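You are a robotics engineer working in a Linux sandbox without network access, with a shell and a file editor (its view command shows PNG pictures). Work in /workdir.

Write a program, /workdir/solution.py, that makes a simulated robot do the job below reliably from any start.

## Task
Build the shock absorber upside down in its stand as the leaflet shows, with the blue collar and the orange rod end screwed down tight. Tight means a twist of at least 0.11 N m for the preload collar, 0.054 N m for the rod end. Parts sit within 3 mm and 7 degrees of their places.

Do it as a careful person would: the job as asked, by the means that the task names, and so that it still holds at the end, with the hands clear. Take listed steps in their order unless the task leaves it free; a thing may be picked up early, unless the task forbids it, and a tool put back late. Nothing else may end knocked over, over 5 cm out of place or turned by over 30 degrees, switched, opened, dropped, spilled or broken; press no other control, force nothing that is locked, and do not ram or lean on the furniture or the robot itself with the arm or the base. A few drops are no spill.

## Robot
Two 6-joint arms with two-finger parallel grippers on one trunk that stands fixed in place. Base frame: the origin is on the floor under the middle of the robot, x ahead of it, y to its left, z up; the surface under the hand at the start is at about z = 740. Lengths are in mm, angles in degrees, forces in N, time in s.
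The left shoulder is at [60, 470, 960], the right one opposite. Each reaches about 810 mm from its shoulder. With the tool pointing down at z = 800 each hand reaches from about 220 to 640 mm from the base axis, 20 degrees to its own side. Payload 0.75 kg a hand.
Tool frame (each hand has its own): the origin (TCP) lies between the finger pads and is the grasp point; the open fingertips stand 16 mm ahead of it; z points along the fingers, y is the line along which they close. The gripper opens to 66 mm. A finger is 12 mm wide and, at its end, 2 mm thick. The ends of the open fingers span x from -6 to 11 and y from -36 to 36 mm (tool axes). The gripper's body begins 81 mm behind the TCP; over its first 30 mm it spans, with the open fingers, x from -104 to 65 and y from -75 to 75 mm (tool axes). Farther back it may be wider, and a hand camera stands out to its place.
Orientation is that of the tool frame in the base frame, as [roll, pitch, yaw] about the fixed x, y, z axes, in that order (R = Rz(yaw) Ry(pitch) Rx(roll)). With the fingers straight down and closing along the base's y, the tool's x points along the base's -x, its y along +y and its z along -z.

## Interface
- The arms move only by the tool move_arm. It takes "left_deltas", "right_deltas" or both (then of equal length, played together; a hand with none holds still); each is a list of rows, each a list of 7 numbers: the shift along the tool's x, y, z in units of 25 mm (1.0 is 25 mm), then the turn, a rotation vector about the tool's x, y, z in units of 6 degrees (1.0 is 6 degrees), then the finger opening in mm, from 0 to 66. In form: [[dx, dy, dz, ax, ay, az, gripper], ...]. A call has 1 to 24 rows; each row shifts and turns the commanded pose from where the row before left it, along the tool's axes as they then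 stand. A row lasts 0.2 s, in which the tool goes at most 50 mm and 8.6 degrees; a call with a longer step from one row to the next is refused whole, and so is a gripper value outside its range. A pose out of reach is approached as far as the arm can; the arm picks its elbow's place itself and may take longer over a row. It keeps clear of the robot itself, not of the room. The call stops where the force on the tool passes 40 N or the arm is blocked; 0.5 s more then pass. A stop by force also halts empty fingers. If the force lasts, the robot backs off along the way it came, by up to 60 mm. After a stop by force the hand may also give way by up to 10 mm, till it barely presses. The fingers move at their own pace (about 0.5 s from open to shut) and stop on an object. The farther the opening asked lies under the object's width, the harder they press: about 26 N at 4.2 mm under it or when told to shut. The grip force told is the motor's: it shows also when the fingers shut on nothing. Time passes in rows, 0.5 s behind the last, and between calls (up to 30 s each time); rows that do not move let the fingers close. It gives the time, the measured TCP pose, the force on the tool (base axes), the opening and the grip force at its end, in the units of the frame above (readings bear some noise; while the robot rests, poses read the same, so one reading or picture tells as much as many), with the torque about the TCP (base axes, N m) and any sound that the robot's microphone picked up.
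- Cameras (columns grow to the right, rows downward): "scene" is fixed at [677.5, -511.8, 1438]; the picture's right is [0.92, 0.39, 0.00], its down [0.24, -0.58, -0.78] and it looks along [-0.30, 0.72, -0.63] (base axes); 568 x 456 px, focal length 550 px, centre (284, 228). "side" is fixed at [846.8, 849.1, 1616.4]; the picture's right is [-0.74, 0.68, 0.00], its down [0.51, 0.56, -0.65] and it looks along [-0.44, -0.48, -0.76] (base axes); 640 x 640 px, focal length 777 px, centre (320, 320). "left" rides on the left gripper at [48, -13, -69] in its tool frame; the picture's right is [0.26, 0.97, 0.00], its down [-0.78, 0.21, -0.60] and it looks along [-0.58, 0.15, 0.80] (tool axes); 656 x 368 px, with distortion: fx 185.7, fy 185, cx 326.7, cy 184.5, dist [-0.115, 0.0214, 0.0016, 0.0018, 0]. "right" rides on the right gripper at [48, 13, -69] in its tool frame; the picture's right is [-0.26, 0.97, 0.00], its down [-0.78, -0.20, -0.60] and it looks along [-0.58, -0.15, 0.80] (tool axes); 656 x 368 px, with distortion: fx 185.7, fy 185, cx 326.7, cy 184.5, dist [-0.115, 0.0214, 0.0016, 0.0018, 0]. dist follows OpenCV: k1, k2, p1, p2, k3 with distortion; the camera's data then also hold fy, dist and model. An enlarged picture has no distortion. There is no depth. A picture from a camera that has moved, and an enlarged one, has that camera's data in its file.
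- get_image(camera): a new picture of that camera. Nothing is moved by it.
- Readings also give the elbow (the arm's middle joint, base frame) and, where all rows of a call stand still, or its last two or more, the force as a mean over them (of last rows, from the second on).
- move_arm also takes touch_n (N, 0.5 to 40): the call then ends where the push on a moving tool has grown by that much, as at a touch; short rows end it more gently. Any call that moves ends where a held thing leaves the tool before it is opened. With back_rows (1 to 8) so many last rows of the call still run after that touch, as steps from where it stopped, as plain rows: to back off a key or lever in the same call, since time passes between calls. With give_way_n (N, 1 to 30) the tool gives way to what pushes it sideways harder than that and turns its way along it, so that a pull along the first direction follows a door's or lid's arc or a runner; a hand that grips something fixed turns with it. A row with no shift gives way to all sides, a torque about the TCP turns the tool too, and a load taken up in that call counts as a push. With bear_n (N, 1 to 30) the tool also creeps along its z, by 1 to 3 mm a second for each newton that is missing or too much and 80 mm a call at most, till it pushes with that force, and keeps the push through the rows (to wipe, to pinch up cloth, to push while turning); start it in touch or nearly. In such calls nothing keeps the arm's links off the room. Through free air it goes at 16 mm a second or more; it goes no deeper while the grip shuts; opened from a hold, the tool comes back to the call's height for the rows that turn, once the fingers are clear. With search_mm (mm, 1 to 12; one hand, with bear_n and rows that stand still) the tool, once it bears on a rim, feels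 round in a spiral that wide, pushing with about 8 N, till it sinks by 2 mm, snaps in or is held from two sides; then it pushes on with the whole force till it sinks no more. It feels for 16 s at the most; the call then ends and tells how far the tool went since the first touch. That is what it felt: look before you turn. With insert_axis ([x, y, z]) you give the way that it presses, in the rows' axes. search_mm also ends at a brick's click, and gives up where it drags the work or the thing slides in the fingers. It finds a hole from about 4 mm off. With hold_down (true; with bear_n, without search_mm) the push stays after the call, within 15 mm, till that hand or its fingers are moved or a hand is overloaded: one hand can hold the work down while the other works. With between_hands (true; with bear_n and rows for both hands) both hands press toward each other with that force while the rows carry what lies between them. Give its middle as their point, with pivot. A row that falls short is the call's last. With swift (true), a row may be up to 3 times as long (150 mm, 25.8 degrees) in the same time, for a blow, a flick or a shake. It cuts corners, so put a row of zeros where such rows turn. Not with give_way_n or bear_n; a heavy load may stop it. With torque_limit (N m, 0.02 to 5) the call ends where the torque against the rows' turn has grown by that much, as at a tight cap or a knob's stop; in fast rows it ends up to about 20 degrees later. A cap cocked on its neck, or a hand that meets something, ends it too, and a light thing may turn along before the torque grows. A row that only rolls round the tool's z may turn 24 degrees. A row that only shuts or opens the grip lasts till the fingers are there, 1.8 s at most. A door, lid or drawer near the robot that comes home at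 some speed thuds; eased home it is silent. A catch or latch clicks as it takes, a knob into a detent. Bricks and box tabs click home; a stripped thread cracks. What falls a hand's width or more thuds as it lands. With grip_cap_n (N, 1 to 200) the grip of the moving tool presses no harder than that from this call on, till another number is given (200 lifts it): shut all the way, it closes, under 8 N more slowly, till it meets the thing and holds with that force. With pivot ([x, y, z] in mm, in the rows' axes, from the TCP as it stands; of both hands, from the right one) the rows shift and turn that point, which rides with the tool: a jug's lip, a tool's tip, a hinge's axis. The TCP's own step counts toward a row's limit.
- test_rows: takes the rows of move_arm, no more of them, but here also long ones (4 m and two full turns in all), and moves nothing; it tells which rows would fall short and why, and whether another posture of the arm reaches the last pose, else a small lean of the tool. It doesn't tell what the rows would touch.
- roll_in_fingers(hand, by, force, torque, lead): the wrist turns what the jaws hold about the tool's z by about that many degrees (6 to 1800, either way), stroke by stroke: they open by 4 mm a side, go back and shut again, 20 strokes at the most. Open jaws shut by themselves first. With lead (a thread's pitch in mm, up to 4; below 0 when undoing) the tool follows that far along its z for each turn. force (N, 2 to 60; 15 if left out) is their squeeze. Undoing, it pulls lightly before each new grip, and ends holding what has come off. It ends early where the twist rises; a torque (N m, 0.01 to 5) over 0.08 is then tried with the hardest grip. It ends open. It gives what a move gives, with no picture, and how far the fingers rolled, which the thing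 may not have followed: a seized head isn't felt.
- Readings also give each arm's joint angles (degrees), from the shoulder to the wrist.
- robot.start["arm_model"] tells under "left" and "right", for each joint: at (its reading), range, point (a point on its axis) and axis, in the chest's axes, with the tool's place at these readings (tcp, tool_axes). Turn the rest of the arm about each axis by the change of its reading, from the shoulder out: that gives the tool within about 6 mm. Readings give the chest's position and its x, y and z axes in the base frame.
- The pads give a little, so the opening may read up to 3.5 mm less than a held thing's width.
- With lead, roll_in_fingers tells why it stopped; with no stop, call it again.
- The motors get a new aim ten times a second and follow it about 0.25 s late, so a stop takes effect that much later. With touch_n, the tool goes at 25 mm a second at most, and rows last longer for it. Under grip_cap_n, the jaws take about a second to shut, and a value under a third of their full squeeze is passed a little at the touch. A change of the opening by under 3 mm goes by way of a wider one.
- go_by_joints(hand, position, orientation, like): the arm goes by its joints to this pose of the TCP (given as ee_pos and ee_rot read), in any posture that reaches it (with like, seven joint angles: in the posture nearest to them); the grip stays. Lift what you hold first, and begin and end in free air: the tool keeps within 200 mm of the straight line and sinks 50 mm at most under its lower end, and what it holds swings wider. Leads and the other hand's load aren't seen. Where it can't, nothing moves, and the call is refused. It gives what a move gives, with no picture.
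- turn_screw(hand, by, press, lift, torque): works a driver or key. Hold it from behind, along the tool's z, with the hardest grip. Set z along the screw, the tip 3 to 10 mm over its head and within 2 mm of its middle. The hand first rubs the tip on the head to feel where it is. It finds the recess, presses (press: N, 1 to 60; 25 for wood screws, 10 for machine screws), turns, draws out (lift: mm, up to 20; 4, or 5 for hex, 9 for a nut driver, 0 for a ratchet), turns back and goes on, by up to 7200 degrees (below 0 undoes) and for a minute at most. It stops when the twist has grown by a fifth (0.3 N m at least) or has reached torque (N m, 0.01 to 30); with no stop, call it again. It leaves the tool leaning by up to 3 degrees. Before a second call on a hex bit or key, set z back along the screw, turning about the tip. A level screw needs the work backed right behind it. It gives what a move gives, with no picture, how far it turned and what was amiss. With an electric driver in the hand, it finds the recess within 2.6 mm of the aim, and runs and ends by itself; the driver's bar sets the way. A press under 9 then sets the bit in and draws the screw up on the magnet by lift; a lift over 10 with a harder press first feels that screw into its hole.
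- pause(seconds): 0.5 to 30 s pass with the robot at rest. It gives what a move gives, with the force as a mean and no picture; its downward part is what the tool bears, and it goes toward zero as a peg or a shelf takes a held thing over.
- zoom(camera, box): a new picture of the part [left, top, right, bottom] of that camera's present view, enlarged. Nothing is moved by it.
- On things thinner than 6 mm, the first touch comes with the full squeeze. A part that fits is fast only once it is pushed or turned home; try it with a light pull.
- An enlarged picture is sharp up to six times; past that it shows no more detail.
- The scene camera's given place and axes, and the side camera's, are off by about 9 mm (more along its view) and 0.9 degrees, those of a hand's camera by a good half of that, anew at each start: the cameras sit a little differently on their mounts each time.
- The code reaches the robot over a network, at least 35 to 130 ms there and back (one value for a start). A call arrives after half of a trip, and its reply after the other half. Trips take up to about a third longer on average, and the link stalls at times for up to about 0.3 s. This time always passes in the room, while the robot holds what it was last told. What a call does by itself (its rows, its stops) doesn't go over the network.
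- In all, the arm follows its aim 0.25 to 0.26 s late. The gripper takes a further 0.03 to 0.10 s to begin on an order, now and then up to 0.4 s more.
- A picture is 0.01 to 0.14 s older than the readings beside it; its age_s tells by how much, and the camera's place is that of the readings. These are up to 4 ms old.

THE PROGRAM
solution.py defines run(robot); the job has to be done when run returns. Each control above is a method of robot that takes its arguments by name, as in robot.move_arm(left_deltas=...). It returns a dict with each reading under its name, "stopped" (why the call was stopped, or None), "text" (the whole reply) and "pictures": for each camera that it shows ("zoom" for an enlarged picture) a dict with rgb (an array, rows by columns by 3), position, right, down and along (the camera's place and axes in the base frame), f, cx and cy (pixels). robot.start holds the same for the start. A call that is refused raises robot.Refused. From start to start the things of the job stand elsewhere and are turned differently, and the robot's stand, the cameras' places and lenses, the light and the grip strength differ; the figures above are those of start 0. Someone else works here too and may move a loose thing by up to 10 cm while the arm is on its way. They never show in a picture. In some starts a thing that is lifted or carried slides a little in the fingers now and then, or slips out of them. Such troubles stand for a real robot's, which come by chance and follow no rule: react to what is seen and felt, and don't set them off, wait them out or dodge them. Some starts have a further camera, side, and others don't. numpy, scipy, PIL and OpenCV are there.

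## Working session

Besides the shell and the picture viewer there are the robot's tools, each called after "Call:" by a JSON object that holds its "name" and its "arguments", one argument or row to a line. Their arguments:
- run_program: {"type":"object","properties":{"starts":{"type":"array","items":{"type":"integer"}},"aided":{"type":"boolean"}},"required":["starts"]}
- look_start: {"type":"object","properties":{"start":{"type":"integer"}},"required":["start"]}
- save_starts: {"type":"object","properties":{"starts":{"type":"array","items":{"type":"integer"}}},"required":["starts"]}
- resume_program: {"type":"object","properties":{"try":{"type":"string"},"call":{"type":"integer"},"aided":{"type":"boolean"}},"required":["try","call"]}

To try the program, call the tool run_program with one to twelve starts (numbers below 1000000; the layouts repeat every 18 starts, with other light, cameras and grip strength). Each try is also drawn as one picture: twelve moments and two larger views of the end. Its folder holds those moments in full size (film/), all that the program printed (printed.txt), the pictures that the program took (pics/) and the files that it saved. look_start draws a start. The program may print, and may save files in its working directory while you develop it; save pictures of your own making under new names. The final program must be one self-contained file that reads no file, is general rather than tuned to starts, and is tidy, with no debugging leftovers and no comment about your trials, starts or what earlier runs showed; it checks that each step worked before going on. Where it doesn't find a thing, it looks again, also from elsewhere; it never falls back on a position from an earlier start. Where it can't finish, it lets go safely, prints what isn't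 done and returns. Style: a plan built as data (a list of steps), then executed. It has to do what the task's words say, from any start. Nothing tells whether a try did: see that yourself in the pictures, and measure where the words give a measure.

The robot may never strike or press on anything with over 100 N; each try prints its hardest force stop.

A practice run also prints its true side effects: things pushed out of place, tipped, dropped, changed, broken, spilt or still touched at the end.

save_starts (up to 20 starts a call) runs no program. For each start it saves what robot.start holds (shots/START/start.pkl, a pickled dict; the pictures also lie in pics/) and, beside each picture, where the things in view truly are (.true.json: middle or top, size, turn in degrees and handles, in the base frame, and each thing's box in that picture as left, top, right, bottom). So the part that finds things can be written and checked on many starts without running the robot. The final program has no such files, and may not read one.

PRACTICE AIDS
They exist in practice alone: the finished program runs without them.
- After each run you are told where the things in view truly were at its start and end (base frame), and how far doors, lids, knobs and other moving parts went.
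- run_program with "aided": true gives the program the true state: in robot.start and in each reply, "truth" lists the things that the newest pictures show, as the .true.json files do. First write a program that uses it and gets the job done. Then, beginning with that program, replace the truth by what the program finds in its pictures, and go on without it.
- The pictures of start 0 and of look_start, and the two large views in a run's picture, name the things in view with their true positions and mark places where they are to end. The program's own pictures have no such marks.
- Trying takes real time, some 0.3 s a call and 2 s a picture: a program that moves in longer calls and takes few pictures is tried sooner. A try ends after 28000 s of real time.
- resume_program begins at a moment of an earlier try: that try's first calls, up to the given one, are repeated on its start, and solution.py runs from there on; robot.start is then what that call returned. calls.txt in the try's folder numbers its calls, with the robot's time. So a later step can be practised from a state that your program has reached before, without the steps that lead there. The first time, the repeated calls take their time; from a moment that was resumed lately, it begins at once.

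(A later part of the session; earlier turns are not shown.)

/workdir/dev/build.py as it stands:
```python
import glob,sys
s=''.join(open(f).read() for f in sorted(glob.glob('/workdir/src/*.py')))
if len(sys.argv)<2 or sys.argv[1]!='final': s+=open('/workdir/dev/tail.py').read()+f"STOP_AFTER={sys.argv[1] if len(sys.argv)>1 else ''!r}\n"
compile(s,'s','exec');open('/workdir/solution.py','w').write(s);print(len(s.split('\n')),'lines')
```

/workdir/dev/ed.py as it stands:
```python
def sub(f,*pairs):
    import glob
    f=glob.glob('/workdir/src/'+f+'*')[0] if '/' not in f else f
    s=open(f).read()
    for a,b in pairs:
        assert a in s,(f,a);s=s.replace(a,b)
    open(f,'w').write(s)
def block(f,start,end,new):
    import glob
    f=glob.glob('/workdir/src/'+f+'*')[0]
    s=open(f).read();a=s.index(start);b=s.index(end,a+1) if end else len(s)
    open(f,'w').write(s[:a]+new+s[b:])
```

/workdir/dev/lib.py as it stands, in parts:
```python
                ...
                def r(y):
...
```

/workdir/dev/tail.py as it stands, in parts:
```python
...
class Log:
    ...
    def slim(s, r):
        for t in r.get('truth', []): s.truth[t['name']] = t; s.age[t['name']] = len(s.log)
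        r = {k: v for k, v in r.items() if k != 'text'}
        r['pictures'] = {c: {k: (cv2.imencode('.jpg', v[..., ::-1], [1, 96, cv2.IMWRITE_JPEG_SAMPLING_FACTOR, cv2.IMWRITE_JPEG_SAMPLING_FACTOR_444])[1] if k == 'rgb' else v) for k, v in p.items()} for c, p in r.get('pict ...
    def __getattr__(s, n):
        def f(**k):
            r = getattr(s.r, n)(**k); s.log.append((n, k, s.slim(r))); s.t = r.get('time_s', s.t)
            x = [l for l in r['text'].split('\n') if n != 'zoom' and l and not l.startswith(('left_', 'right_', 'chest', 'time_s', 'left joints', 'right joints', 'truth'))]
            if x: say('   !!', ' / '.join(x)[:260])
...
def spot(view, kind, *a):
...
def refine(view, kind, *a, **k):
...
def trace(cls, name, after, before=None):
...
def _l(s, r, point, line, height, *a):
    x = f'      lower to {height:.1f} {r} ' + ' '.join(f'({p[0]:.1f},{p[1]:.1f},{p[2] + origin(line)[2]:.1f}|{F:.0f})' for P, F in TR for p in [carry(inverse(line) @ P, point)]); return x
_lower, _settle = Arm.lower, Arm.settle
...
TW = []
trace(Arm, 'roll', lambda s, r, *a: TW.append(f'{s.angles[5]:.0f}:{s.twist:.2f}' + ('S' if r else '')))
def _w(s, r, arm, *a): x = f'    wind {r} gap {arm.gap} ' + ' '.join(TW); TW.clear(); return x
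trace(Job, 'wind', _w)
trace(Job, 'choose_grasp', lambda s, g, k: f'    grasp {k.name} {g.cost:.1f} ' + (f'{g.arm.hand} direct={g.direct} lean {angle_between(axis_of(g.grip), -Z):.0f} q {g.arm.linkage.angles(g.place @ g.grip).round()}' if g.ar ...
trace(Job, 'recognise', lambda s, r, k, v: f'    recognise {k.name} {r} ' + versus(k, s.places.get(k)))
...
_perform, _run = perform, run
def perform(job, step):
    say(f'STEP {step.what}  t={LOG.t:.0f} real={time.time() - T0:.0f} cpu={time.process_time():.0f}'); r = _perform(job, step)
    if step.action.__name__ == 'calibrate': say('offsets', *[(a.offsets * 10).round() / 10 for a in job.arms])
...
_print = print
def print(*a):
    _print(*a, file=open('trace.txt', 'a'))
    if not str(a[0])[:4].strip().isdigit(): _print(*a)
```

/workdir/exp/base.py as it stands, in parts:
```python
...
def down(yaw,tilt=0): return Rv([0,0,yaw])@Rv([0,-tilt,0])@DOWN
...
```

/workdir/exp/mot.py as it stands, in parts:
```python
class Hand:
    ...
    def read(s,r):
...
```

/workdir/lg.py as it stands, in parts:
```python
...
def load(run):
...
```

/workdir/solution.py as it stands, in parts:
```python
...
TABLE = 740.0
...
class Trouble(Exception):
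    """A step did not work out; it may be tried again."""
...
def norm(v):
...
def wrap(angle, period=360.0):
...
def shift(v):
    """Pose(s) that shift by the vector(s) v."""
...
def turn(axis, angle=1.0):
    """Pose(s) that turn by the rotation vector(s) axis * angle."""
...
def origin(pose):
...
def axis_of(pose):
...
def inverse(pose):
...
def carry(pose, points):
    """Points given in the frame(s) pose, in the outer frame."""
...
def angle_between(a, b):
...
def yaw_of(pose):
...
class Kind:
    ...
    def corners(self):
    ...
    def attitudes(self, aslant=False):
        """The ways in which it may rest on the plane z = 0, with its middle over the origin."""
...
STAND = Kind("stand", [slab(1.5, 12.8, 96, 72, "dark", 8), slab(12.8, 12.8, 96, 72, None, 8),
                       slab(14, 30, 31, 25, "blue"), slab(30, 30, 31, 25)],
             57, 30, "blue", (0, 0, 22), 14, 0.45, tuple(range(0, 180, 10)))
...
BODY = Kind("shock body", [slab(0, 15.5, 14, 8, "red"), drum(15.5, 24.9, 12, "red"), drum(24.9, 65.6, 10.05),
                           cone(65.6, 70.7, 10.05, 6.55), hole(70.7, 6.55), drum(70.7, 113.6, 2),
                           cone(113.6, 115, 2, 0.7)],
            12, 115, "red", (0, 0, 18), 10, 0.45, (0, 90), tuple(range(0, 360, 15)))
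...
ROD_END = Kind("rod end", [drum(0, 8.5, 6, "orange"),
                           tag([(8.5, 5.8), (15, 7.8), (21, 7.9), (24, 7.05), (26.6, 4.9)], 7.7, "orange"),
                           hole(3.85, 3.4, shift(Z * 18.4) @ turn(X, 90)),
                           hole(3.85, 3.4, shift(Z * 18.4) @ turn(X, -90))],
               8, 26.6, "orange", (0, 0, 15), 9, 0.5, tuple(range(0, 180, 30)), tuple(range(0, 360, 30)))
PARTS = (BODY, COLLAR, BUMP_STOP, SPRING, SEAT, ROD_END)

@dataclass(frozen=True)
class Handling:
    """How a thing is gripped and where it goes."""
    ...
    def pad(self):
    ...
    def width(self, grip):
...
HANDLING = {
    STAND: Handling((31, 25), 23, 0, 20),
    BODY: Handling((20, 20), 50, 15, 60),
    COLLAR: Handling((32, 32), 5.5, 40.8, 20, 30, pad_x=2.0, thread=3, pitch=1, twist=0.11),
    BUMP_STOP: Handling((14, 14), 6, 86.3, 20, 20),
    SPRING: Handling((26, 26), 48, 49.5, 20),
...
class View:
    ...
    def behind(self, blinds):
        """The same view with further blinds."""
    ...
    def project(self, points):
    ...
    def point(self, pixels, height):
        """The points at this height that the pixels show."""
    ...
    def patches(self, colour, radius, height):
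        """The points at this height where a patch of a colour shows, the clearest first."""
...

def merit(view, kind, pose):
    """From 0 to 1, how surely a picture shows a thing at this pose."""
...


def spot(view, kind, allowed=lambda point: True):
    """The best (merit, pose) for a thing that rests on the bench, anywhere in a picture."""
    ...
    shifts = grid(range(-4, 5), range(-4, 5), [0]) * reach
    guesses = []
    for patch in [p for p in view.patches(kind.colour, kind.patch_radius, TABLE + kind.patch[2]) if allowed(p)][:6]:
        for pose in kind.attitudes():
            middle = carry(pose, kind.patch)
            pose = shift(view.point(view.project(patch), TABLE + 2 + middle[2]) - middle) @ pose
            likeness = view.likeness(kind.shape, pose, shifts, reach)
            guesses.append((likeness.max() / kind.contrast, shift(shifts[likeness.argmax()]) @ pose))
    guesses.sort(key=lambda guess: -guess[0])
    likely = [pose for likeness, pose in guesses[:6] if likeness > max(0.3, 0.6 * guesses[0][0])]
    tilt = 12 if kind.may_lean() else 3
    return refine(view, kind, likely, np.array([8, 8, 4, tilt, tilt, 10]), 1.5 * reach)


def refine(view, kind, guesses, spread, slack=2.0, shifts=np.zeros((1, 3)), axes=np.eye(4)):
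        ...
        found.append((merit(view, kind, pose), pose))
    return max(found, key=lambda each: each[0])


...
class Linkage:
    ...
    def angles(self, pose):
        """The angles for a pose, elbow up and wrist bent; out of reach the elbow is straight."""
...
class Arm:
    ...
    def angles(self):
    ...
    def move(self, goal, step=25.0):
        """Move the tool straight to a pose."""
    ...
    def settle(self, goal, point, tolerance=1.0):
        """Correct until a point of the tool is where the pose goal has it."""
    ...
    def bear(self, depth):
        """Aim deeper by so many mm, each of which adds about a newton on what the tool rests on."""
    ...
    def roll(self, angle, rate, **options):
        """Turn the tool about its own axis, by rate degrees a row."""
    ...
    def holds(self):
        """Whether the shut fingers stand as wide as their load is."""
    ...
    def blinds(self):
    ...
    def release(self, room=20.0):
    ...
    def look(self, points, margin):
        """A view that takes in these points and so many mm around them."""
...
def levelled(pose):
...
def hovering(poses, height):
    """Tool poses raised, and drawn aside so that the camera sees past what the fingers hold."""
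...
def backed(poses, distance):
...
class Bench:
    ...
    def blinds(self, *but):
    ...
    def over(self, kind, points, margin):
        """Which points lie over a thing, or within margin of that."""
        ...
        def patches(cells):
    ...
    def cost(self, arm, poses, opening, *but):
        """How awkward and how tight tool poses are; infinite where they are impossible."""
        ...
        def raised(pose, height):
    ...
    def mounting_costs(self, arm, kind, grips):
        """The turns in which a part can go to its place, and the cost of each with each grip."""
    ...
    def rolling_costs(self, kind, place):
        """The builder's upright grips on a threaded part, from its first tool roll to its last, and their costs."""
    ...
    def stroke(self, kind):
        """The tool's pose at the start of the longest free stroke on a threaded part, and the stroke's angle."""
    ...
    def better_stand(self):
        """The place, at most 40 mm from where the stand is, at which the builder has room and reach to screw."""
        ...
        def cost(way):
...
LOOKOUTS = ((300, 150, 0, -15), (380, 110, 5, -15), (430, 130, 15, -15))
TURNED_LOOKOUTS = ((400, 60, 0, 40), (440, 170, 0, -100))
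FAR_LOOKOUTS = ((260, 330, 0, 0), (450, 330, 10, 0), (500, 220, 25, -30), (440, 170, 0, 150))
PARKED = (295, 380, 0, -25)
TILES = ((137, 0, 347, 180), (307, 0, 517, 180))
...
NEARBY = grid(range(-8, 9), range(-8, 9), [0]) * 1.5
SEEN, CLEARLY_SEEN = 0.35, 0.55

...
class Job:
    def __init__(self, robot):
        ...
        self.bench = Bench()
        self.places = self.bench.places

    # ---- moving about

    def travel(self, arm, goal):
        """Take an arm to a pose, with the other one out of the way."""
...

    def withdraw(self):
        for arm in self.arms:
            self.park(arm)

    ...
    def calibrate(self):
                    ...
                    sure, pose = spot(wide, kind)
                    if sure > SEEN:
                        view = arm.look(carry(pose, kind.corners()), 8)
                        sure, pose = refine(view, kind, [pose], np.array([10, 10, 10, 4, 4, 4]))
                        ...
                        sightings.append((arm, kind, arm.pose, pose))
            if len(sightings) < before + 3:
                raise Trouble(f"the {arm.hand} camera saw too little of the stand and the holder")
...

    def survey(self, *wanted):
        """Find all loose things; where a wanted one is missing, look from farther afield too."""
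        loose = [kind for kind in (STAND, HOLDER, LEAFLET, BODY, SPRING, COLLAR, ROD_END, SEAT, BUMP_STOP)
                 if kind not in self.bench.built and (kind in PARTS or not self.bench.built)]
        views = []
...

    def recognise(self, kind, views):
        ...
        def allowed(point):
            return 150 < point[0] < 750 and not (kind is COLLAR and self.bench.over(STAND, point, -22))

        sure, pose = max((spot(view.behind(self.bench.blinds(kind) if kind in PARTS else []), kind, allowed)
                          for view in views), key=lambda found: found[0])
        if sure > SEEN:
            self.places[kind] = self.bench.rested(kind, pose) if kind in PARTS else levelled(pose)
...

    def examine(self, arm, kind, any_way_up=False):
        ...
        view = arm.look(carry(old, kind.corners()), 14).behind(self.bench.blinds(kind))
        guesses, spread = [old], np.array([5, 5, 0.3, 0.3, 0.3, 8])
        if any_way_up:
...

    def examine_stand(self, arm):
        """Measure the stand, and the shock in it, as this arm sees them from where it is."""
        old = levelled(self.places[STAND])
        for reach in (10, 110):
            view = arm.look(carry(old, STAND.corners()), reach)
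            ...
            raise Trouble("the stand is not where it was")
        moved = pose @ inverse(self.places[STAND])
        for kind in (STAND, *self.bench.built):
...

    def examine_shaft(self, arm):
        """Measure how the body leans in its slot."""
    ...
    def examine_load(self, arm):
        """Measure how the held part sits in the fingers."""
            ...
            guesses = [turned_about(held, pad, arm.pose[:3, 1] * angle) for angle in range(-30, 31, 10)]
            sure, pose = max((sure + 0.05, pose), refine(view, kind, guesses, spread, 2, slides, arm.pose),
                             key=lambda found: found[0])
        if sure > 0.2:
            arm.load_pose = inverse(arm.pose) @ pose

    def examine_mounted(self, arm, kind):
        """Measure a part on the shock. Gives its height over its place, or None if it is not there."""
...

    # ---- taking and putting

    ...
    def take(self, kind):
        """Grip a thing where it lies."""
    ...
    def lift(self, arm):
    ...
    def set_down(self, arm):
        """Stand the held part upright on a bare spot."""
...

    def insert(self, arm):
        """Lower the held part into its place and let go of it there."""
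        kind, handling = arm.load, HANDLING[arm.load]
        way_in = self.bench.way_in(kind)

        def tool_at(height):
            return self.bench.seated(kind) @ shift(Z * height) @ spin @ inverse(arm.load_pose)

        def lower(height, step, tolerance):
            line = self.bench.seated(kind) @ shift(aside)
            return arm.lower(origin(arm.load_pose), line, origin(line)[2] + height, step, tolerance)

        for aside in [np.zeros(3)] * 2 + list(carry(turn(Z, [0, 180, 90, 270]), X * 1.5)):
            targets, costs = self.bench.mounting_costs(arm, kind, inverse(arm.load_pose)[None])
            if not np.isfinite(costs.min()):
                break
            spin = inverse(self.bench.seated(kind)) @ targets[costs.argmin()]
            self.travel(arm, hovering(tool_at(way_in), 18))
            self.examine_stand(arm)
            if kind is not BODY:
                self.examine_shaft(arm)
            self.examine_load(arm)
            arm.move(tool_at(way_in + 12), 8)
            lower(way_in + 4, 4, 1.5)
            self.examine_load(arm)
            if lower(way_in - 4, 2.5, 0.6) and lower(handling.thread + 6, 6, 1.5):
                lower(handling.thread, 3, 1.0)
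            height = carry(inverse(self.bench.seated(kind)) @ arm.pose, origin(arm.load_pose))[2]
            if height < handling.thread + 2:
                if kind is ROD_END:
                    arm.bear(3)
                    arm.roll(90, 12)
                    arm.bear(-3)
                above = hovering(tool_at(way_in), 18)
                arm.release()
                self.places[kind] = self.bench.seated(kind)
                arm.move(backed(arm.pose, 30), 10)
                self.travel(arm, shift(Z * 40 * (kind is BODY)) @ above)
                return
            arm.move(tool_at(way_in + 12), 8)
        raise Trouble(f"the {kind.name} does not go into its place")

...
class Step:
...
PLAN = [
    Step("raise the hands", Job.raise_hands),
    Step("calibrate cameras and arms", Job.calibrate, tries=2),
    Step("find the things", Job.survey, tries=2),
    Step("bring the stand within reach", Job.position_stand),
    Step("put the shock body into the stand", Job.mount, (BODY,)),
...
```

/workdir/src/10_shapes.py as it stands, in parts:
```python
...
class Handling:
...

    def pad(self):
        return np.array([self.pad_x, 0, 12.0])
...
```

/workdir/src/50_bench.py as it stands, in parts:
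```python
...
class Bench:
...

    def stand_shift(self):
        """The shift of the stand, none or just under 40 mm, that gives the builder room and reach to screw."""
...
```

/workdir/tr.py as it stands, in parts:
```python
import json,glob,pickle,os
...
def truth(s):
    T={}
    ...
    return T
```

```bash
cd /workdir/dev; export OMP_NUM_THREADS=1 OPENBLAS_NUM_THREADS=1; cat > e2.py <<'E'
from ed import *
block('20','    guesses = []\n    for patch in','    tilt = 12 if','''    guesses = []
    for patch in [p for p in view.patches(kind.colour, kind.patch_radius, TABLE + kind.patch[2]) if allowed(p)][:7]:
        tried = []
        for pose in kind.attitudes():
            middle = carry(pose, kind.patch)
            pose = shift(view.point(view.project(patch), TABLE + 2 + middle[2]) - middle) @ pose
            likeness = view.likeness(kind.shape, pose, shifts, reach)
            tried.append((likeness.max() / kind.contrast, shift(shifts[likeness.argmax()]) @ pose))
        guesses += [(min(likeness, 1) - 0.05 * rank, pose) for rank, (likeness, pose) in enumerate(ranked(tried))]
    guesses = ranked(guesses)
    likely = [pose for likeness, pose in guesses[:6] if likeness > max(0.25, 0.55 * guesses[0][0])]
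''')
sub('20',('def merit(','''def ranked(findings):
    """Pairs of a score and a pose, the best first."""
    return sorted(findings, key=lambda finding: -finding[0])


def on_bench(point):
    return 150 < point[0] < 680 and abs(point[1]) < 700


def merit('''),('allowed=lambda point: True','allowed=on_bench'),('return max(found, key=lambda each: each[0])','return ranked(found)[0]'))
sub('60',('((400, 60, 0, 40), (440, 170, 0, -100))','((390, 95, 0, 30), (440, 170, 0, -100))'),
('''        self.places = self.bench.places
''','''        self.places = self.bench.places
        self.stand_slid = False
        self.turned = {}
'''),
('''    def withdraw(self):
''','''    def let_go(self):
        for arm in self.arms:
            if arm.load:
                self.set_down(arm)

    def withdraw(self):
'''),
('''                    if sure > SEEN:
                        view = arm.look(carry(pose, kind.corners()), 8)''','''                    if sure > GLIMPSED:
                        view = arm.look(carry(pose, kind.corners()), 8)'''),
('SEEN, CLEARLY_SEEN = 0.35, 0.55','GLIMPSED, SEEN, CLEARLY_SEEN = 0.2, 0.35, 0.55'),('if sure > 0.2:','if sure > GLIMPSED:'),
('before + 3','before + 2'),
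('(kind in PARTS or not self.bench.built)]','(kind in PARTS or kind not in self.places)]'),
('return 150 < point[0] < 750 and not','return on_bench(point) and not'),
('''        sure, pose = max((spot(view.behind(self.bench.blinds(kind) if kind in PARTS else []), kind, allowed)
                          for view in views), key=lambda found: found[0])
''','''        blinds = self.bench.blinds(kind) if kind in PARTS else []
        sure, pose = ranked(spot(view.behind(blinds), kind, allowed) for view in views)[0]
'''),
('''np.array([5, 5, 0.3, 0.3, 0.3, 8])''','''np.array([5, 5, 0.3, 0.3, 0.3, 8 * (kind is not BODY)])'''),
('''            sure, pose = max((sure + 0.05, pose), refine(view, kind, guesses, spread, 2, slides, arm.pose),
                             key=lambda found: found[0])
''','''            sure, pose = ranked([(sure + 0.05, pose), refine(view, kind, guesses, spread, 2, slides, arm.pose)])[0]
'''))
block('60','        for reach in (10, 110):','        moved = pose @','''        blinds, spread = self.bench.blinds() + arm.blinds(), np.array([5, 5, 3, 0.03, 0.03, 10])
        view = arm.look(carry(old, STAND.corners()), 10).behind(blinds)
        sure, pose = refine(view, STAND, [old], spread, 4, NEARBY)
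        if sure < CLEARLY_SEEN:
            elsewhere, guess = spot(arm.look(carry(old, STAND.corners()), 110).behind(arm.blinds()), STAND)
            if elsewhere > GLIMPSED:
                view = arm.look(carry(guess, STAND.corners()), 10).behind(arm.blinds())
                sure, pose = ranked([(sure, pose), refine(view, STAND, [levelled(guess)], spread, 4, NEARBY)])[0]
        if sure < SEEN:
            raise Trouble("the stand is not where it was")
''')
block('60','    def examine_mounted','    # ---- taking and putting','''    def examine_mounted(self, arm, kind, heights):
        """Look for a part on the shock, about these heights over its place. Gives whether it is there."""
        seated = self.bench.seated(kind)
        guesses = seated @ shift(np.outer(heights, Z))
        view = arm.look(carry(guesses, kind.corners()), 10).behind(self.bench.blinds(kind))
        if kind is BODY:
            view.blinds.append((STAND.shape, self.places[STAND]))
        if kind is ROD_END:
            guesses = [guess @ turn(Z, yaw) for guess in guesses for yaw in kind.yaws]
        sure, pose = refine(view, kind, guesses, np.array([0.5, 0.5, 2, 0.5, 0.5, 15 * (kind is ROD_END)]))
        there = sure > SEEN and norm(origin(inverse(seated) @ pose)[:2]) < 4
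        if there:
            self.places[kind] = pose
        return there

    def inspect(self, kind):
        """Look for a part on the shock, from several sides if need be. Gives its height over its place, or None."""
        arm = self.bench.builder
        heights = [HANDLING[kind].thread]
        for viewpoint in self.bench.viewpoints():
            self.travel(arm, viewpoint)
            self.examine_stand(arm)
            if self.examine_mounted(arm, kind, heights):
                return origin(inverse(self.bench.seated(kind)) @ self.places[kind])[2]
            heights = np.arange(0, self.bench.way_in(kind) + 5, 5)
        return None

''')
block('60','    def insert(self','@dataclass(frozen=True)\nclass Step','''    def insert(self, arm):
        """Lower the held part into its place and let go of it there."""
        kind, handling = arm.load, HANDLING[arm.load]
        way_in = self.bench.way_in(kind)

        def tool_at(height):
            return self.bench.seated(kind) @ shift(Z * height) @ spin @ inverse(arm.load_pose)

        def lower(height, step, tolerance):
            line = self.bench.seated(kind) @ shift(aside)
            return arm.lower(origin(arm.load_pose), line, origin(line)[2] + height, step, tolerance)

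        for aside in [np.zeros(3)] * 2 + list(carry(turn(Z, [0, 180, 90, 270]), X * 1.5)):
            targets, costs = self.bench.mounting_costs(arm, kind, inverse(arm.load_pose)[None])
            if not np.isfinite(costs.min()):
                break
            spin = inverse(self.bench.seated(kind)) @ targets[costs.argmin()]
            self.travel(arm, hovering(tool_at(way_in), 18))
            self.examine_stand(arm)
            if kind is not BODY:
                self.examine_shaft(arm)
            self.examine_load(arm)
            arm.move(tool_at(way_in + 12), 8)
            lower(way_in + 5, 4, 1.5)
            self.examine_load(arm)
            if angle_between(axis_of(arm.load_pose), -Z) > handling.lean * 1.3 + 5:
                break
            if lower(way_in - 4, 2.5, 0.6) and lower(handling.thread + 6, 8, 2):
                lower(handling.thread + 0.5, 3, 1.2)
                self.examine_load(arm)
            height = carry(inverse(self.bench.seated(kind)) @ arm.pose, origin(arm.load_pose))[2]
            if height < handling.thread + 2.5:
                self.leave(arm)
                return
            arm.move(tool_at(way_in + 12), 8)
        if kind is not BODY:
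            self.set_down(arm)
        raise Trouble(f"the {kind.name} does not go into its place")

    def leave(self, arm):
        """Let go of a part that is in its place; the rod end is first given a start on its thread."""
        kind = arm.load
        self.turned[kind] = 90 * (kind is ROD_END)
        if self.turned[kind]:
            arm.bear(7)
            arm.roll(self.turned[kind], 12)
        arm.bear(min(arm.push, 1))
        arm.release()
        arm.move(backed(arm.pose, 30), 10)
        arm.move(arm.raised(arm.pose, OVER_SHOCK), 20)

    def come_down(self, kind):
        """Bring the builder's open fingers down over a part on the shock."""
        arm = self.bench.builder
        arm.opening = max(HANDLING[kind].widths) + 14
        self.travel(arm, arm.raised(self.bench.stroke(kind)[0], OVER_SHOCK))
        self.examine_stand(arm)
        arm.move(backed(self.bench.stroke(kind)[0], 12), 15)

    def grip_mounted(self, kind, tool):
        """Grip a part on the shock, with the hand turned like the pose tool."""
        arm, handling = self.bench.builder, HANDLING[kind]
        arm.roll(arm.linkage.angles(tool)[5] - arm.angles[5], 22)
        self.examine_stand(arm)
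        self.examine_mounted(arm, kind, [origin(inverse(self.bench.seated(kind)) @ self.places[kind])[2]])
        tools = self.bench.rolling_costs(kind, self.places[kind])[0]
        arm.settle(shift(origin(tools[0]) - origin(tool)) @ tool, handling.pad() * Z, 1.2)
        arm.grip(0)
        if not -3.8 < arm.gap - handling.width(inverse(self.places[kind]) @ arm.pose) < 1.2:
            raise Trouble(f"the fingers missed the {kind.name}")

    def pull_off(self, kind):
        """Take a part that has stuck too high off the shock again."""
        arm = self.bench.builder
        self.come_down(kind)
        self.grip_mounted(kind, self.bench.stroke(kind)[0])
        arm.load, arm.load_pose = kind, inverse(arm.pose) @ self.places.pop(kind)
        arm.move(arm.raised(arm.pose, OVER_SHOCK + HANDLING[kind].hold), 8)

    # ---- the steps

    def position_stand(self):
        """Slide the stand a little if the builder lacks the reach or the room to screw where it is."""
        if self.stand_slid or not self.bench.stand_shift().any():
            return
        arm = self.take(STAND).arm
        tool = shift(self.bench.stand_shift()) @ arm.pose
        self.stand_slid = True
        arm.move(tool, 5)
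        arm.settle(tool, HANDLING[STAND].pad(), 1.5)
        self.places[STAND] = levelled(arm.pose @ arm.load_pose)
        arm.release(30)
        arm.move(backed(tool, 80), 12)
        self.examine_stand(arm)

    def mount(self, kind):
        """Bring a part to its place on the shock and see that it is there."""
        for _ in range(10):
            holding = [arm for arm in self.arms if arm.load is kind]
            if holding:
                self.insert(holding[0])
                continue
            if kind not in self.places or self.bench.over(STAND, kind.middle(self.places[kind]), -30):
                self.places.pop(kind, None)
                height = self.inspect(kind)
                if height is None:
                    self.survey(kind)
                elif height > HANDLING[kind].thread + 4:
                    self.pull_off(kind)
                else:
                    self.bench.built.append(kind)
                    return
                continue
            grasp = self.take(kind)
            self.lift(grasp.arm)
            if not grasp.direct:
                self.set_down(grasp.arm)
        raise Trouble(f"the {kind.name} is still not in its place")

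    def tighten(self, kind):
        """Screw a part down, stroke by stroke, until it is tight."""
        arm, handling = self.bench.builder, HANDLING[kind]
        self.come_down(kind)
        free, tight = [], False
        while not tight:
            if self.turned.setdefault(kind, 0) > handling.winding() + 1080:
                raise Trouble(f"the {kind.name} turns without getting tight")
            tool, length = self.bench.stroke(kind)
            self.grip_mounted(kind, tool)
            first, grip = arm.angles[5], 90 * round((yaw_of(self.places[kind]) - yaw_of(arm.pose)) / 90)
            arm.bear(6)
            tight = self.wind(arm, kind, length, free)
            self.turned[kind] += arm.angles[5] - first
            self.places[kind] = self.places[kind] @ turn(Z, yaw_of(arm.pose) + grip - yaw_of(self.places[kind]))
            arm.bear(1)
            arm.grip(max(handling.widths) + 14)
        arm.move(arm.raised(arm.pose, OVER_SHOCK), 15)

    def wind(self, arm, kind, length, free):
        """Turn the gripped part by one stroke. Gives whether it has become tight.

        free collects the twist read while the thread runs freely, which is the wrist's own friction.
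        """
        handling, last = HANDLING[kind], arm.angles[5] + length
        loose = arm.angles[5] + handling.winding() - self.turned[kind] - 100
        yaw, twists = yaw_of(self.places[STAND]), [0, 0]
        while arm.angles[5] < last - 2:
            if arm.angles[5] < loose - 10 or len(free) < 2:
                arm.roll(np.clip(min(last, loose) - arm.angles[5], 5, 110), 16)
                free.append(arm.twist)
                if arm.twist > np.median(free) + 0.12:
                    self.turned[kind], loose = handling.winding(), -np.inf
                continue
            stiff = np.mean(twists[-2:]) > 0.06
            if stiff:
                arm.bear(max(arm.push, handling.press))
            arm.roll(min(3 if stiff else 10, last - arm.angles[5]), 11)
            twists.append(arm.twist - np.median(free))
            if min(twists[-2:]) > handling.twist or twists[-1] > handling.twist + 0.1 and stiff:
                return True
            if twists[-1] > 0.08 or len(twists) % 2:
                self.examine_stand(arm)
                if wrap(yaw - yaw_of(self.places[STAND])) > 5:
                    return True
        return False

    def recover(self):
        """After a trouble, open fingers that hold no loose part, and lift the hands clear."""
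        for arm in self.arms:
            if arm.opening == 0 and (arm.load is STAND or not arm.holds()):
                arm.bear(min(arm.push, 2))
                arm.release(max(14, 40 - arm.gap))
            height = OVER_SHOCK + (HANDLING[arm.load].hold if arm.load else 0)
            if origin(arm.pose)[2] < height - 10:
                arm.move(arm.raised(arm.pose, height), 12)


''')
sub('60',('PARKED = ','OVER_SHOCK = TABLE + 175\nPARKED = '))
block('60','def perform(',None,'''WIND_DOWN = [
    Step("put down what is held", Job.let_go, tries=2),
    Step("take the hands clear", Job.withdraw, tries=2),
]


def perform(robot, job, step):
    """Try a step until it works. Gives whether it did."""
    for attempt in range(step.tries + 1):
        try:
            if attempt:
                job.recover()
            if attempt < step.tries:
                step.action(job, *step.arguments)
                return True
        except (Trouble, robot.Refused) as trouble:
            print(f"{step.what}: {trouble}")
    return False


def run(robot):
    job = Job(robot)
    for number, step in enumerate(PLAN):
        if not perform(robot, job, step):
            for last_step in WIND_DOWN:
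                perform(robot, job, last_step)
            print("Not done: " + "; ".join(step.what for step in PLAN[number:]))
            return
    print("The shock absorber is built.")
''')
sub('60',(''']


WIND_DOWN''',''']
WIND_DOWN'''))
sub('50',('''    def stand_shift(''','''    def viewpoints(self):
        """Up to three poses from which the builder can look down on the shock, the handiest first."""
        arm = self.builder
        poses = hovering(self.rolling_costs(ROD_END, self.seated(ROD_END))[0], 30)
        poses = np.array([arm.raised(pose, 0) for pose in poses])
        rolls = arm.linkage.angles(poses)[:, 5]
        costs = self.cost(arm, poses, 66, STAND, *PARTS) + abs(rolls - arm.angles[5]) / 100
        chosen = []
        while len(chosen) < 3 and np.isfinite(costs).any():
            chosen.append(poses[costs.argmin()])
            costs[abs(rolls - rolls[costs.argmin()]) < 45] = np.inf
        return chosen

    def stand_shift('''))
sub('/workdir/dev/tail.py',
("r = {k: v for k, v in r.items() if k != 'text'}","r = {k: v for k, v in r.items()}; r['real'] = time.time(); r['text'] = r['text'][:1800]"),
("'right joints', 'truth'))]","'right joints', 'truth', 'head pan'))]"),
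("            r = getattr(s.r, n)(**k);","            if time.time() - T0 > LIMIT or len(TROUBLES) > MOST: raise SystemError('dev limit')\n            r = getattr(s.r, n)(**k);"),
("def perform(job, step):","def perform(robot, job, step):"),("_perform(job, step)","_perform(robot, job, step)"),
("isdigit(): _print(*a)","isdigit(): _print(*a); TROUBLES.append(a)\nTROUBLES = []; LIMIT = 3000; MOST = 6"),
("TW.append(f'{s.angles[5]:.0f}:{s.twist:.2f}' + ('S' if r else '')))","TW.append(f'{s.angles[5]:.0f}:{s.twist:.2f}/{s.push:.0f}' + ('S' if r else '')))"),
("def _w(s, r, arm, *a): x = f'    wind {r} gap {arm.gap} '","""def rel(kind):
    T = LOG.truth
    return f"rel {wrap(T[kind.name]['yaw'] - T['shock body']['yaw'])} z {T[kind.name]['centre'][2]} stand {T['shock stand']['yaw']}" if T else ''
trace(Job, 'leave', None, lambda s, a: f'    leave {a.load.name} ' + rel(a.load))
def _w(s, r, arm, kind, *a): x = f'    wind {r} {s.turned[kind]:.0f} {rel(kind)} gap {arm.gap} '"""),
("({p[0]:.1f},{p[1]:.1f},{p[2] + origin(line)[2]:.1f}|{F:.0f})","({p[0]:.1f},{p[1]:.1f},{p[2] + origin(line)[2] - height:.1f}|{F:.0f})"))
E
python e2.py; python build.py; python -m pyflakes ../solution.py 2>/dev/null | head; cat p1.py
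```

```text
1760 lines
from lib import *
import tr
st=loadrun('023_start54')[0][2];st['pictures']={c:dict(p,rgb=cv2.imdecode(p['rgb'],1)) for c,p in st['pictures'].items()}
class R:
    start=st
    def get_image(s,camera): return st
LF={0:(343,601,-89),1:(421,516,-89),2:(442,505,-90),10:(393,585,-89),13:(400,423,-86)}
KN={STAND:'shock stand',HOLDER:'shock parts holder',LEAFLET:'leaflet'};KN.update({k:k.name for k in PARTS})
def desc(t):
    if not np.isfinite(t.cost): return 'inf'
    return f"{t.arm.hand[0]}{'' if t.direct else 'R'}{t.cost:.1f}(l{angle_between(axis_of(t.grip),-Z):.0f})"
for s in eval(sys.argv[1]):
    T=tr.truth(s);B=Bench();A=[Arm(R(),h) for h in ('left','right')]
    for k,n in KN.items():
        t=T.get(n)
        if t is None and k is LEAFLET and s in LF: t=dict(centre=[*LF[s][:2],873],yaw=LF[s][2],tilt=0)
        if t is None: continue
        Rm=turn(Z,t['yaw'])
        if t['tilt']>80: Rm=turn(Z,{1:15,8:90,11:85}[s])@turn(Y,90)
        B.places[k]=shift(np.array(t['centre'])+.3*Z)@Rm@shift(-Z*k.height/2)
    pts=[];room=np.minimum(B.CELLS[:,0]-min(t['centre'][0] for t in T.values())+30,100)
    for n,t in T.items():
        if n not in KN.values() and 'size' in t:
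            l=carry(inverse(shift(t['centre'])@turn(Z,t['yaw'])),B.CELLS)[:,:2];d=norm(np.maximum(abs(l)-np.array(t['size'][:2])/2,0));room=np.minimum(room,d);c=B.CELLS[d==0][::3];pts+=[c+12*Z]+([c+42*Z] if t['size'][2]>20 else [])
    B.clutter=np.vstack(pts+[np.zeros((0,3))]);B.room=room;out=[];t0=time.time();B.builder=A[0];J=Job(R());J.bench=B;J.places=B.places;J.arms=A
    d=A[0].distance(origin(B.places[STAND]))
    if HOLDER not in B.places: B.places[HOLDER]=levelled(B.places[BODY]@shift([50,-32,0]))
    S=B.better_stand();out.append(str((origin(S)-origin(B.places[STAND]))[:2].round())+desc(J.choose_grasp(STAND)));B.places[STAND]=S
    for k in PARTS:
        out.append(k.name[-4:]+' '+desc(J.choose_grasp(k)));B.places[k]=B.seated(k);B.built.append(k)
        if HANDLING[k].pitch: out[-1]+=' '+''.join('#' if x>50 else str(min(9,int(x))) for x in B.rolling_costs(k,B.places[k])[1][::2])+f' {B.stroke(k)[1]}'
    print(s,int(d),' | '.join(out),round(time.time()-t0),flush=True)
```

```bash
cd /workdir/dev; export OMP_NUM_THREADS=1 OPENBLAS_NUM_THREADS=1; cat > e3.py <<'E'
from ed import *
sub('10',('''    def pad(self):''','''    def winding(self):
        """The angle by which it has to be screwed."""
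        return 360 * self.thread / self.pitch

    def pad(self):'''))
block('60','    def tighten(','    def recover(','''    def tighten(self, kind):
        """Screw a part down, stroke by stroke, until it is tight."""
        arm, handling = self.bench.builder, HANDLING[kind]
        self.come_down(kind)
        tight = False
        while not tight:
            to_go = handling.winding() - self.turned.setdefault(kind, 0)
            if to_go < -1080:
                raise Trouble(f"the {kind.name} turns without getting tight")
            tool, length = self.bench.stroke(kind)
            self.grip_mounted(kind, tool)
            first, across = arm.angles[5], 90 * round((yaw_of(self.places[kind]) - yaw_of(arm.pose)) / 90)
            self.run_down(arm, first + min(length, to_go - 50))
            tight = self.pull_tight(arm, handling, first + length)
            self.turned[kind] += arm.angles[5] - first
            self.places[kind] = self.places[kind] @ turn(Z, yaw_of(arm.pose) + across - yaw_of(self.places[kind]))
            arm.bear(1)
            arm.grip(max(handling.widths) + 14)
        arm.move(arm.raised(arm.pose, OVER_SHOCK), 15)

    def run_down(self, arm, last):
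        """Turn a part briskly along the free stretch of its thread, up to the tool roll last."""
        arm.bear(6)
        while arm.angles[5] < last - 3:
            if arm.roll(min(110, last - arm.angles[5]), 16, torque_limit=0.15):
                return
            self.free_twists.append(arm.twist)

    def pull_tight(self, arm, handling, last):
        """Turn a part gently up to the tool roll last, holding the stand down. Gives whether it became tight."""
        yaw, twists = yaw_of(self.places[STAND]), [0]
        while arm.angles[5] < last - 3:
            arm.bear(max(arm.push, handling.press))
            arm.roll(min(3 if twists[-1] > 0.4 * handling.twist else 8, last - arm.angles[5]), 11)
            twists.append(arm.twist - np.median(self.free_twists))
            if min(twists[-2:]) > handling.twist or twists[-1] > handling.twist + 0.1:
                return True
            if twists[-1] > 0.4 * handling.twist or len(twists) % 3 == 0:
                self.examine_stand(arm)
                if wrap(yaw - yaw_of(self.places[STAND])) > 5:
                    return True
        return False

''')
sub('60',('''        self.turned = {}
''','''        self.turned = {}
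        self.free_twists = [0.03]   # read while a thread ran freely: the wrist's own friction
'''))
s=open('tail.py').read();a=s.index('def _w(');b=s.index("trace(Job, 'choose_grasp'")
s=s[:a]+'''def _w(s, r, arm, h, *a): kind = COLLAR if h is HANDLING[COLLAR] else ROD_END; x = f'    wind {r} {s.turned[kind]:.0f} {rel(kind)} gap {arm.gap} ' + ' '.join(TW); TW.clear(); return x
trace(Job, 'pull_tight', _w)
'''+s[b:];open('tail.py','w').write(s)
sub('/workdir/dev/p1.py',("S=B.better_stand()","S=shift(B.stand_shift())@B.places[STAND]"),("f' {B.stroke(k)[1]}'","f' {B.stroke(k)[1]} v{len(B.viewpoints())}'"))
E
python e3.py; python build.py; (python p1.py "range(9)" > /tmp/a.txt 2>&1 &  python p1.py "range(9,18)" > /tmp/b.txt 2>&1; wait); cat /tmp/a.txt /tmp/b.txt
```

```text
1761 lines
0 373 [0. 0.]l0.0(l0) | body l0.3(l0) | llar l0.4(l0) 10000000000000001 320 v3 | stop rR12.3(l0) | ring l0.0(l0) | seat l0.2(l0) |  end rR14.7(l10) 10000000000000001 190 v3 7
1 568 [0. 0.]l0.4(l10) | body l4.6(l30) | llar l1.4(l10) 10000000000000011 310 v3 | stop l1.0(l10) | ring lR15.9(l40) | seat rR11.0(l0) |  end rR10.1(l0) 21111111111111112 200 v3 8
2 508 [0. 0.]l0.0(l0) | body l2.0(l20) | llar rR16.6(l20) 54300000000000001 240 v3 | stop rR16.2(l10) | ring l0.6(l10) | seat rR13.1(l10) |  end lR11.5(l20) 1##21100000001101 220 v3 11
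3 474 [0. 0.]l0.2(l0) | body l2.7(l20) | llar rR10.0(l0) 32300000000000001 280 v3 | stop l3.3(l20) | ring l0.4(l10) | seat rR9.4(l0) |  end l0.3(l0) 12210000000000001 280 v3 7
4 513 [  0. -39.]l0.5(l10) | body l5.2(l30) | llar l5.1(l20) 10100000000000001 310 v3 | stop rR10.9(l0) | ring l0.3(l10) | seat l0.4(l0) |  end rR8.9(l0) 11100000000000001 280 v3 7
5 540 [0. 0.]l0.1(l0) | body l5.3(l30) | llar rR18.1(l20) 10000000000000001 300 v3 | stop l0.8(l0) | ring l0.3(l10) | seat l0.4(l10) |  end l0.6(l0) 10000000000000001 280 v3 6
6 423 [0. 0.]l0.1(l0) | body l0.4(l10) | llar l0.4(l0) 10000000000000001 320 v3 | stop l0.5(l0) | ring l1.9(l20) | seat l0.0(l0) |  end rR11.6(l20) 10000000000000001 280 v3 4
7 475 [0. 0.]l0.1(l0) | body l0.6(l10) | llar l0.4(l0) 10000000000000001 320 v3 | stop lR14.1(l30) | ring l0.0(l0) | seat l1.8(l20) |  end l0.3(l0) 10000000000000001 210 v3 5
8 448 [0. 0.]l0.0(l0) | body l2.3(l20) | llar rR10.7(l0) 11100000000000001 310 v3 | stop rR24.6(l50) | ring l0.3(l10) | seat rR10.2(l0) |  end rR9.6(l0) 12110000000000001 320 v3 10
9 564 [0. 0.]l0.7(l0) | body l4.5(l30) | llar rR21.0(l30) 10000000000000001 320 v3 | stop l4.1(l20) | ring l1.3(l10) | seat rR12.7(l20) |  end rR12.2(l20) 11110000000001111 250 v3 9
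10 430 [0. 0.]l0.1(l0) | body l0.3(l0) | llar l1.0(l10) 11100000000000001 300 v3 | stop rR11.6(l10) | ring l0.3(l10) | seat l0.0(l0) |  end l2.0(l0) 11010000000000001 200 v3 5
11 455 [0. 0.]l0.3(l0) | body r5.0(l30) | llar rR10.1(l0) 4##11000000001012 250 v3 | stop l2.8(l10) | ring rR20.6(l50) | seat l0.9(l10) |  end rR9.7(l0) 12230000000000101 270 v3 9
12 488 [0. 0.]l0.1(l0) | body l1.5(l10) | llar l0.4(l0) 10000000000000001 310 v3 | stop l0.5(l0) | ring l0.3(l0) | seat l1.4(l20) |  end l4.2(l0) 10000000000000001 210 v3 3
13 612 [-20.  34.]l1.4(l20) | body r3.9(l20) | llar l3.8(l20) 11100000000000111 320 v3 | stop rR13.5(l10) | ring l1.6(l20) | seat rR13.1(l10) |  end l3.0(l0) 22222111111112222 300 v3 11
14 477 [-10. -38.]l1.3(l10) | body r1.2(l10) | llar rR10.9(l0) 44401000000001012 240 v3 | stop l0.8(l0) | ring rR10.8(l0) | seat l0.6(l10) |  end rR14.5(l10) 12110000000000001 320 v3 9
15 504 [0. 0.]l0.0(l0) | body r6.3(l30) | llar l0.4(l0) 10000000000000001 310 v3 | stop l2.6(l20) | ring l3.4(l20) | seat rR9.8(l0) |  end l0.5(l0) 10000000000000001 310 v3 5
16 469 [0. 0.]l0.0(l0) | body l1.8(l20) | llar rR11.4(l0) 10000000000000001 310 v3 | stop l1.2(l10) | ring rR10.6(l10) | seat rR11.0(l10) |  end rR10.7(l0) 10000000000000001 200 v3 9
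17 375 [ 10. -38.]l3.4(l10) | body l0.6(l10) | llar l0.4(l0) 21000000000000001 280 v3 | stop l0.5(l0) | ring rR10.7(l0) | seat l0.1(l0) |  end l1.0(l0) 44000000000000011 200 v3 6
```

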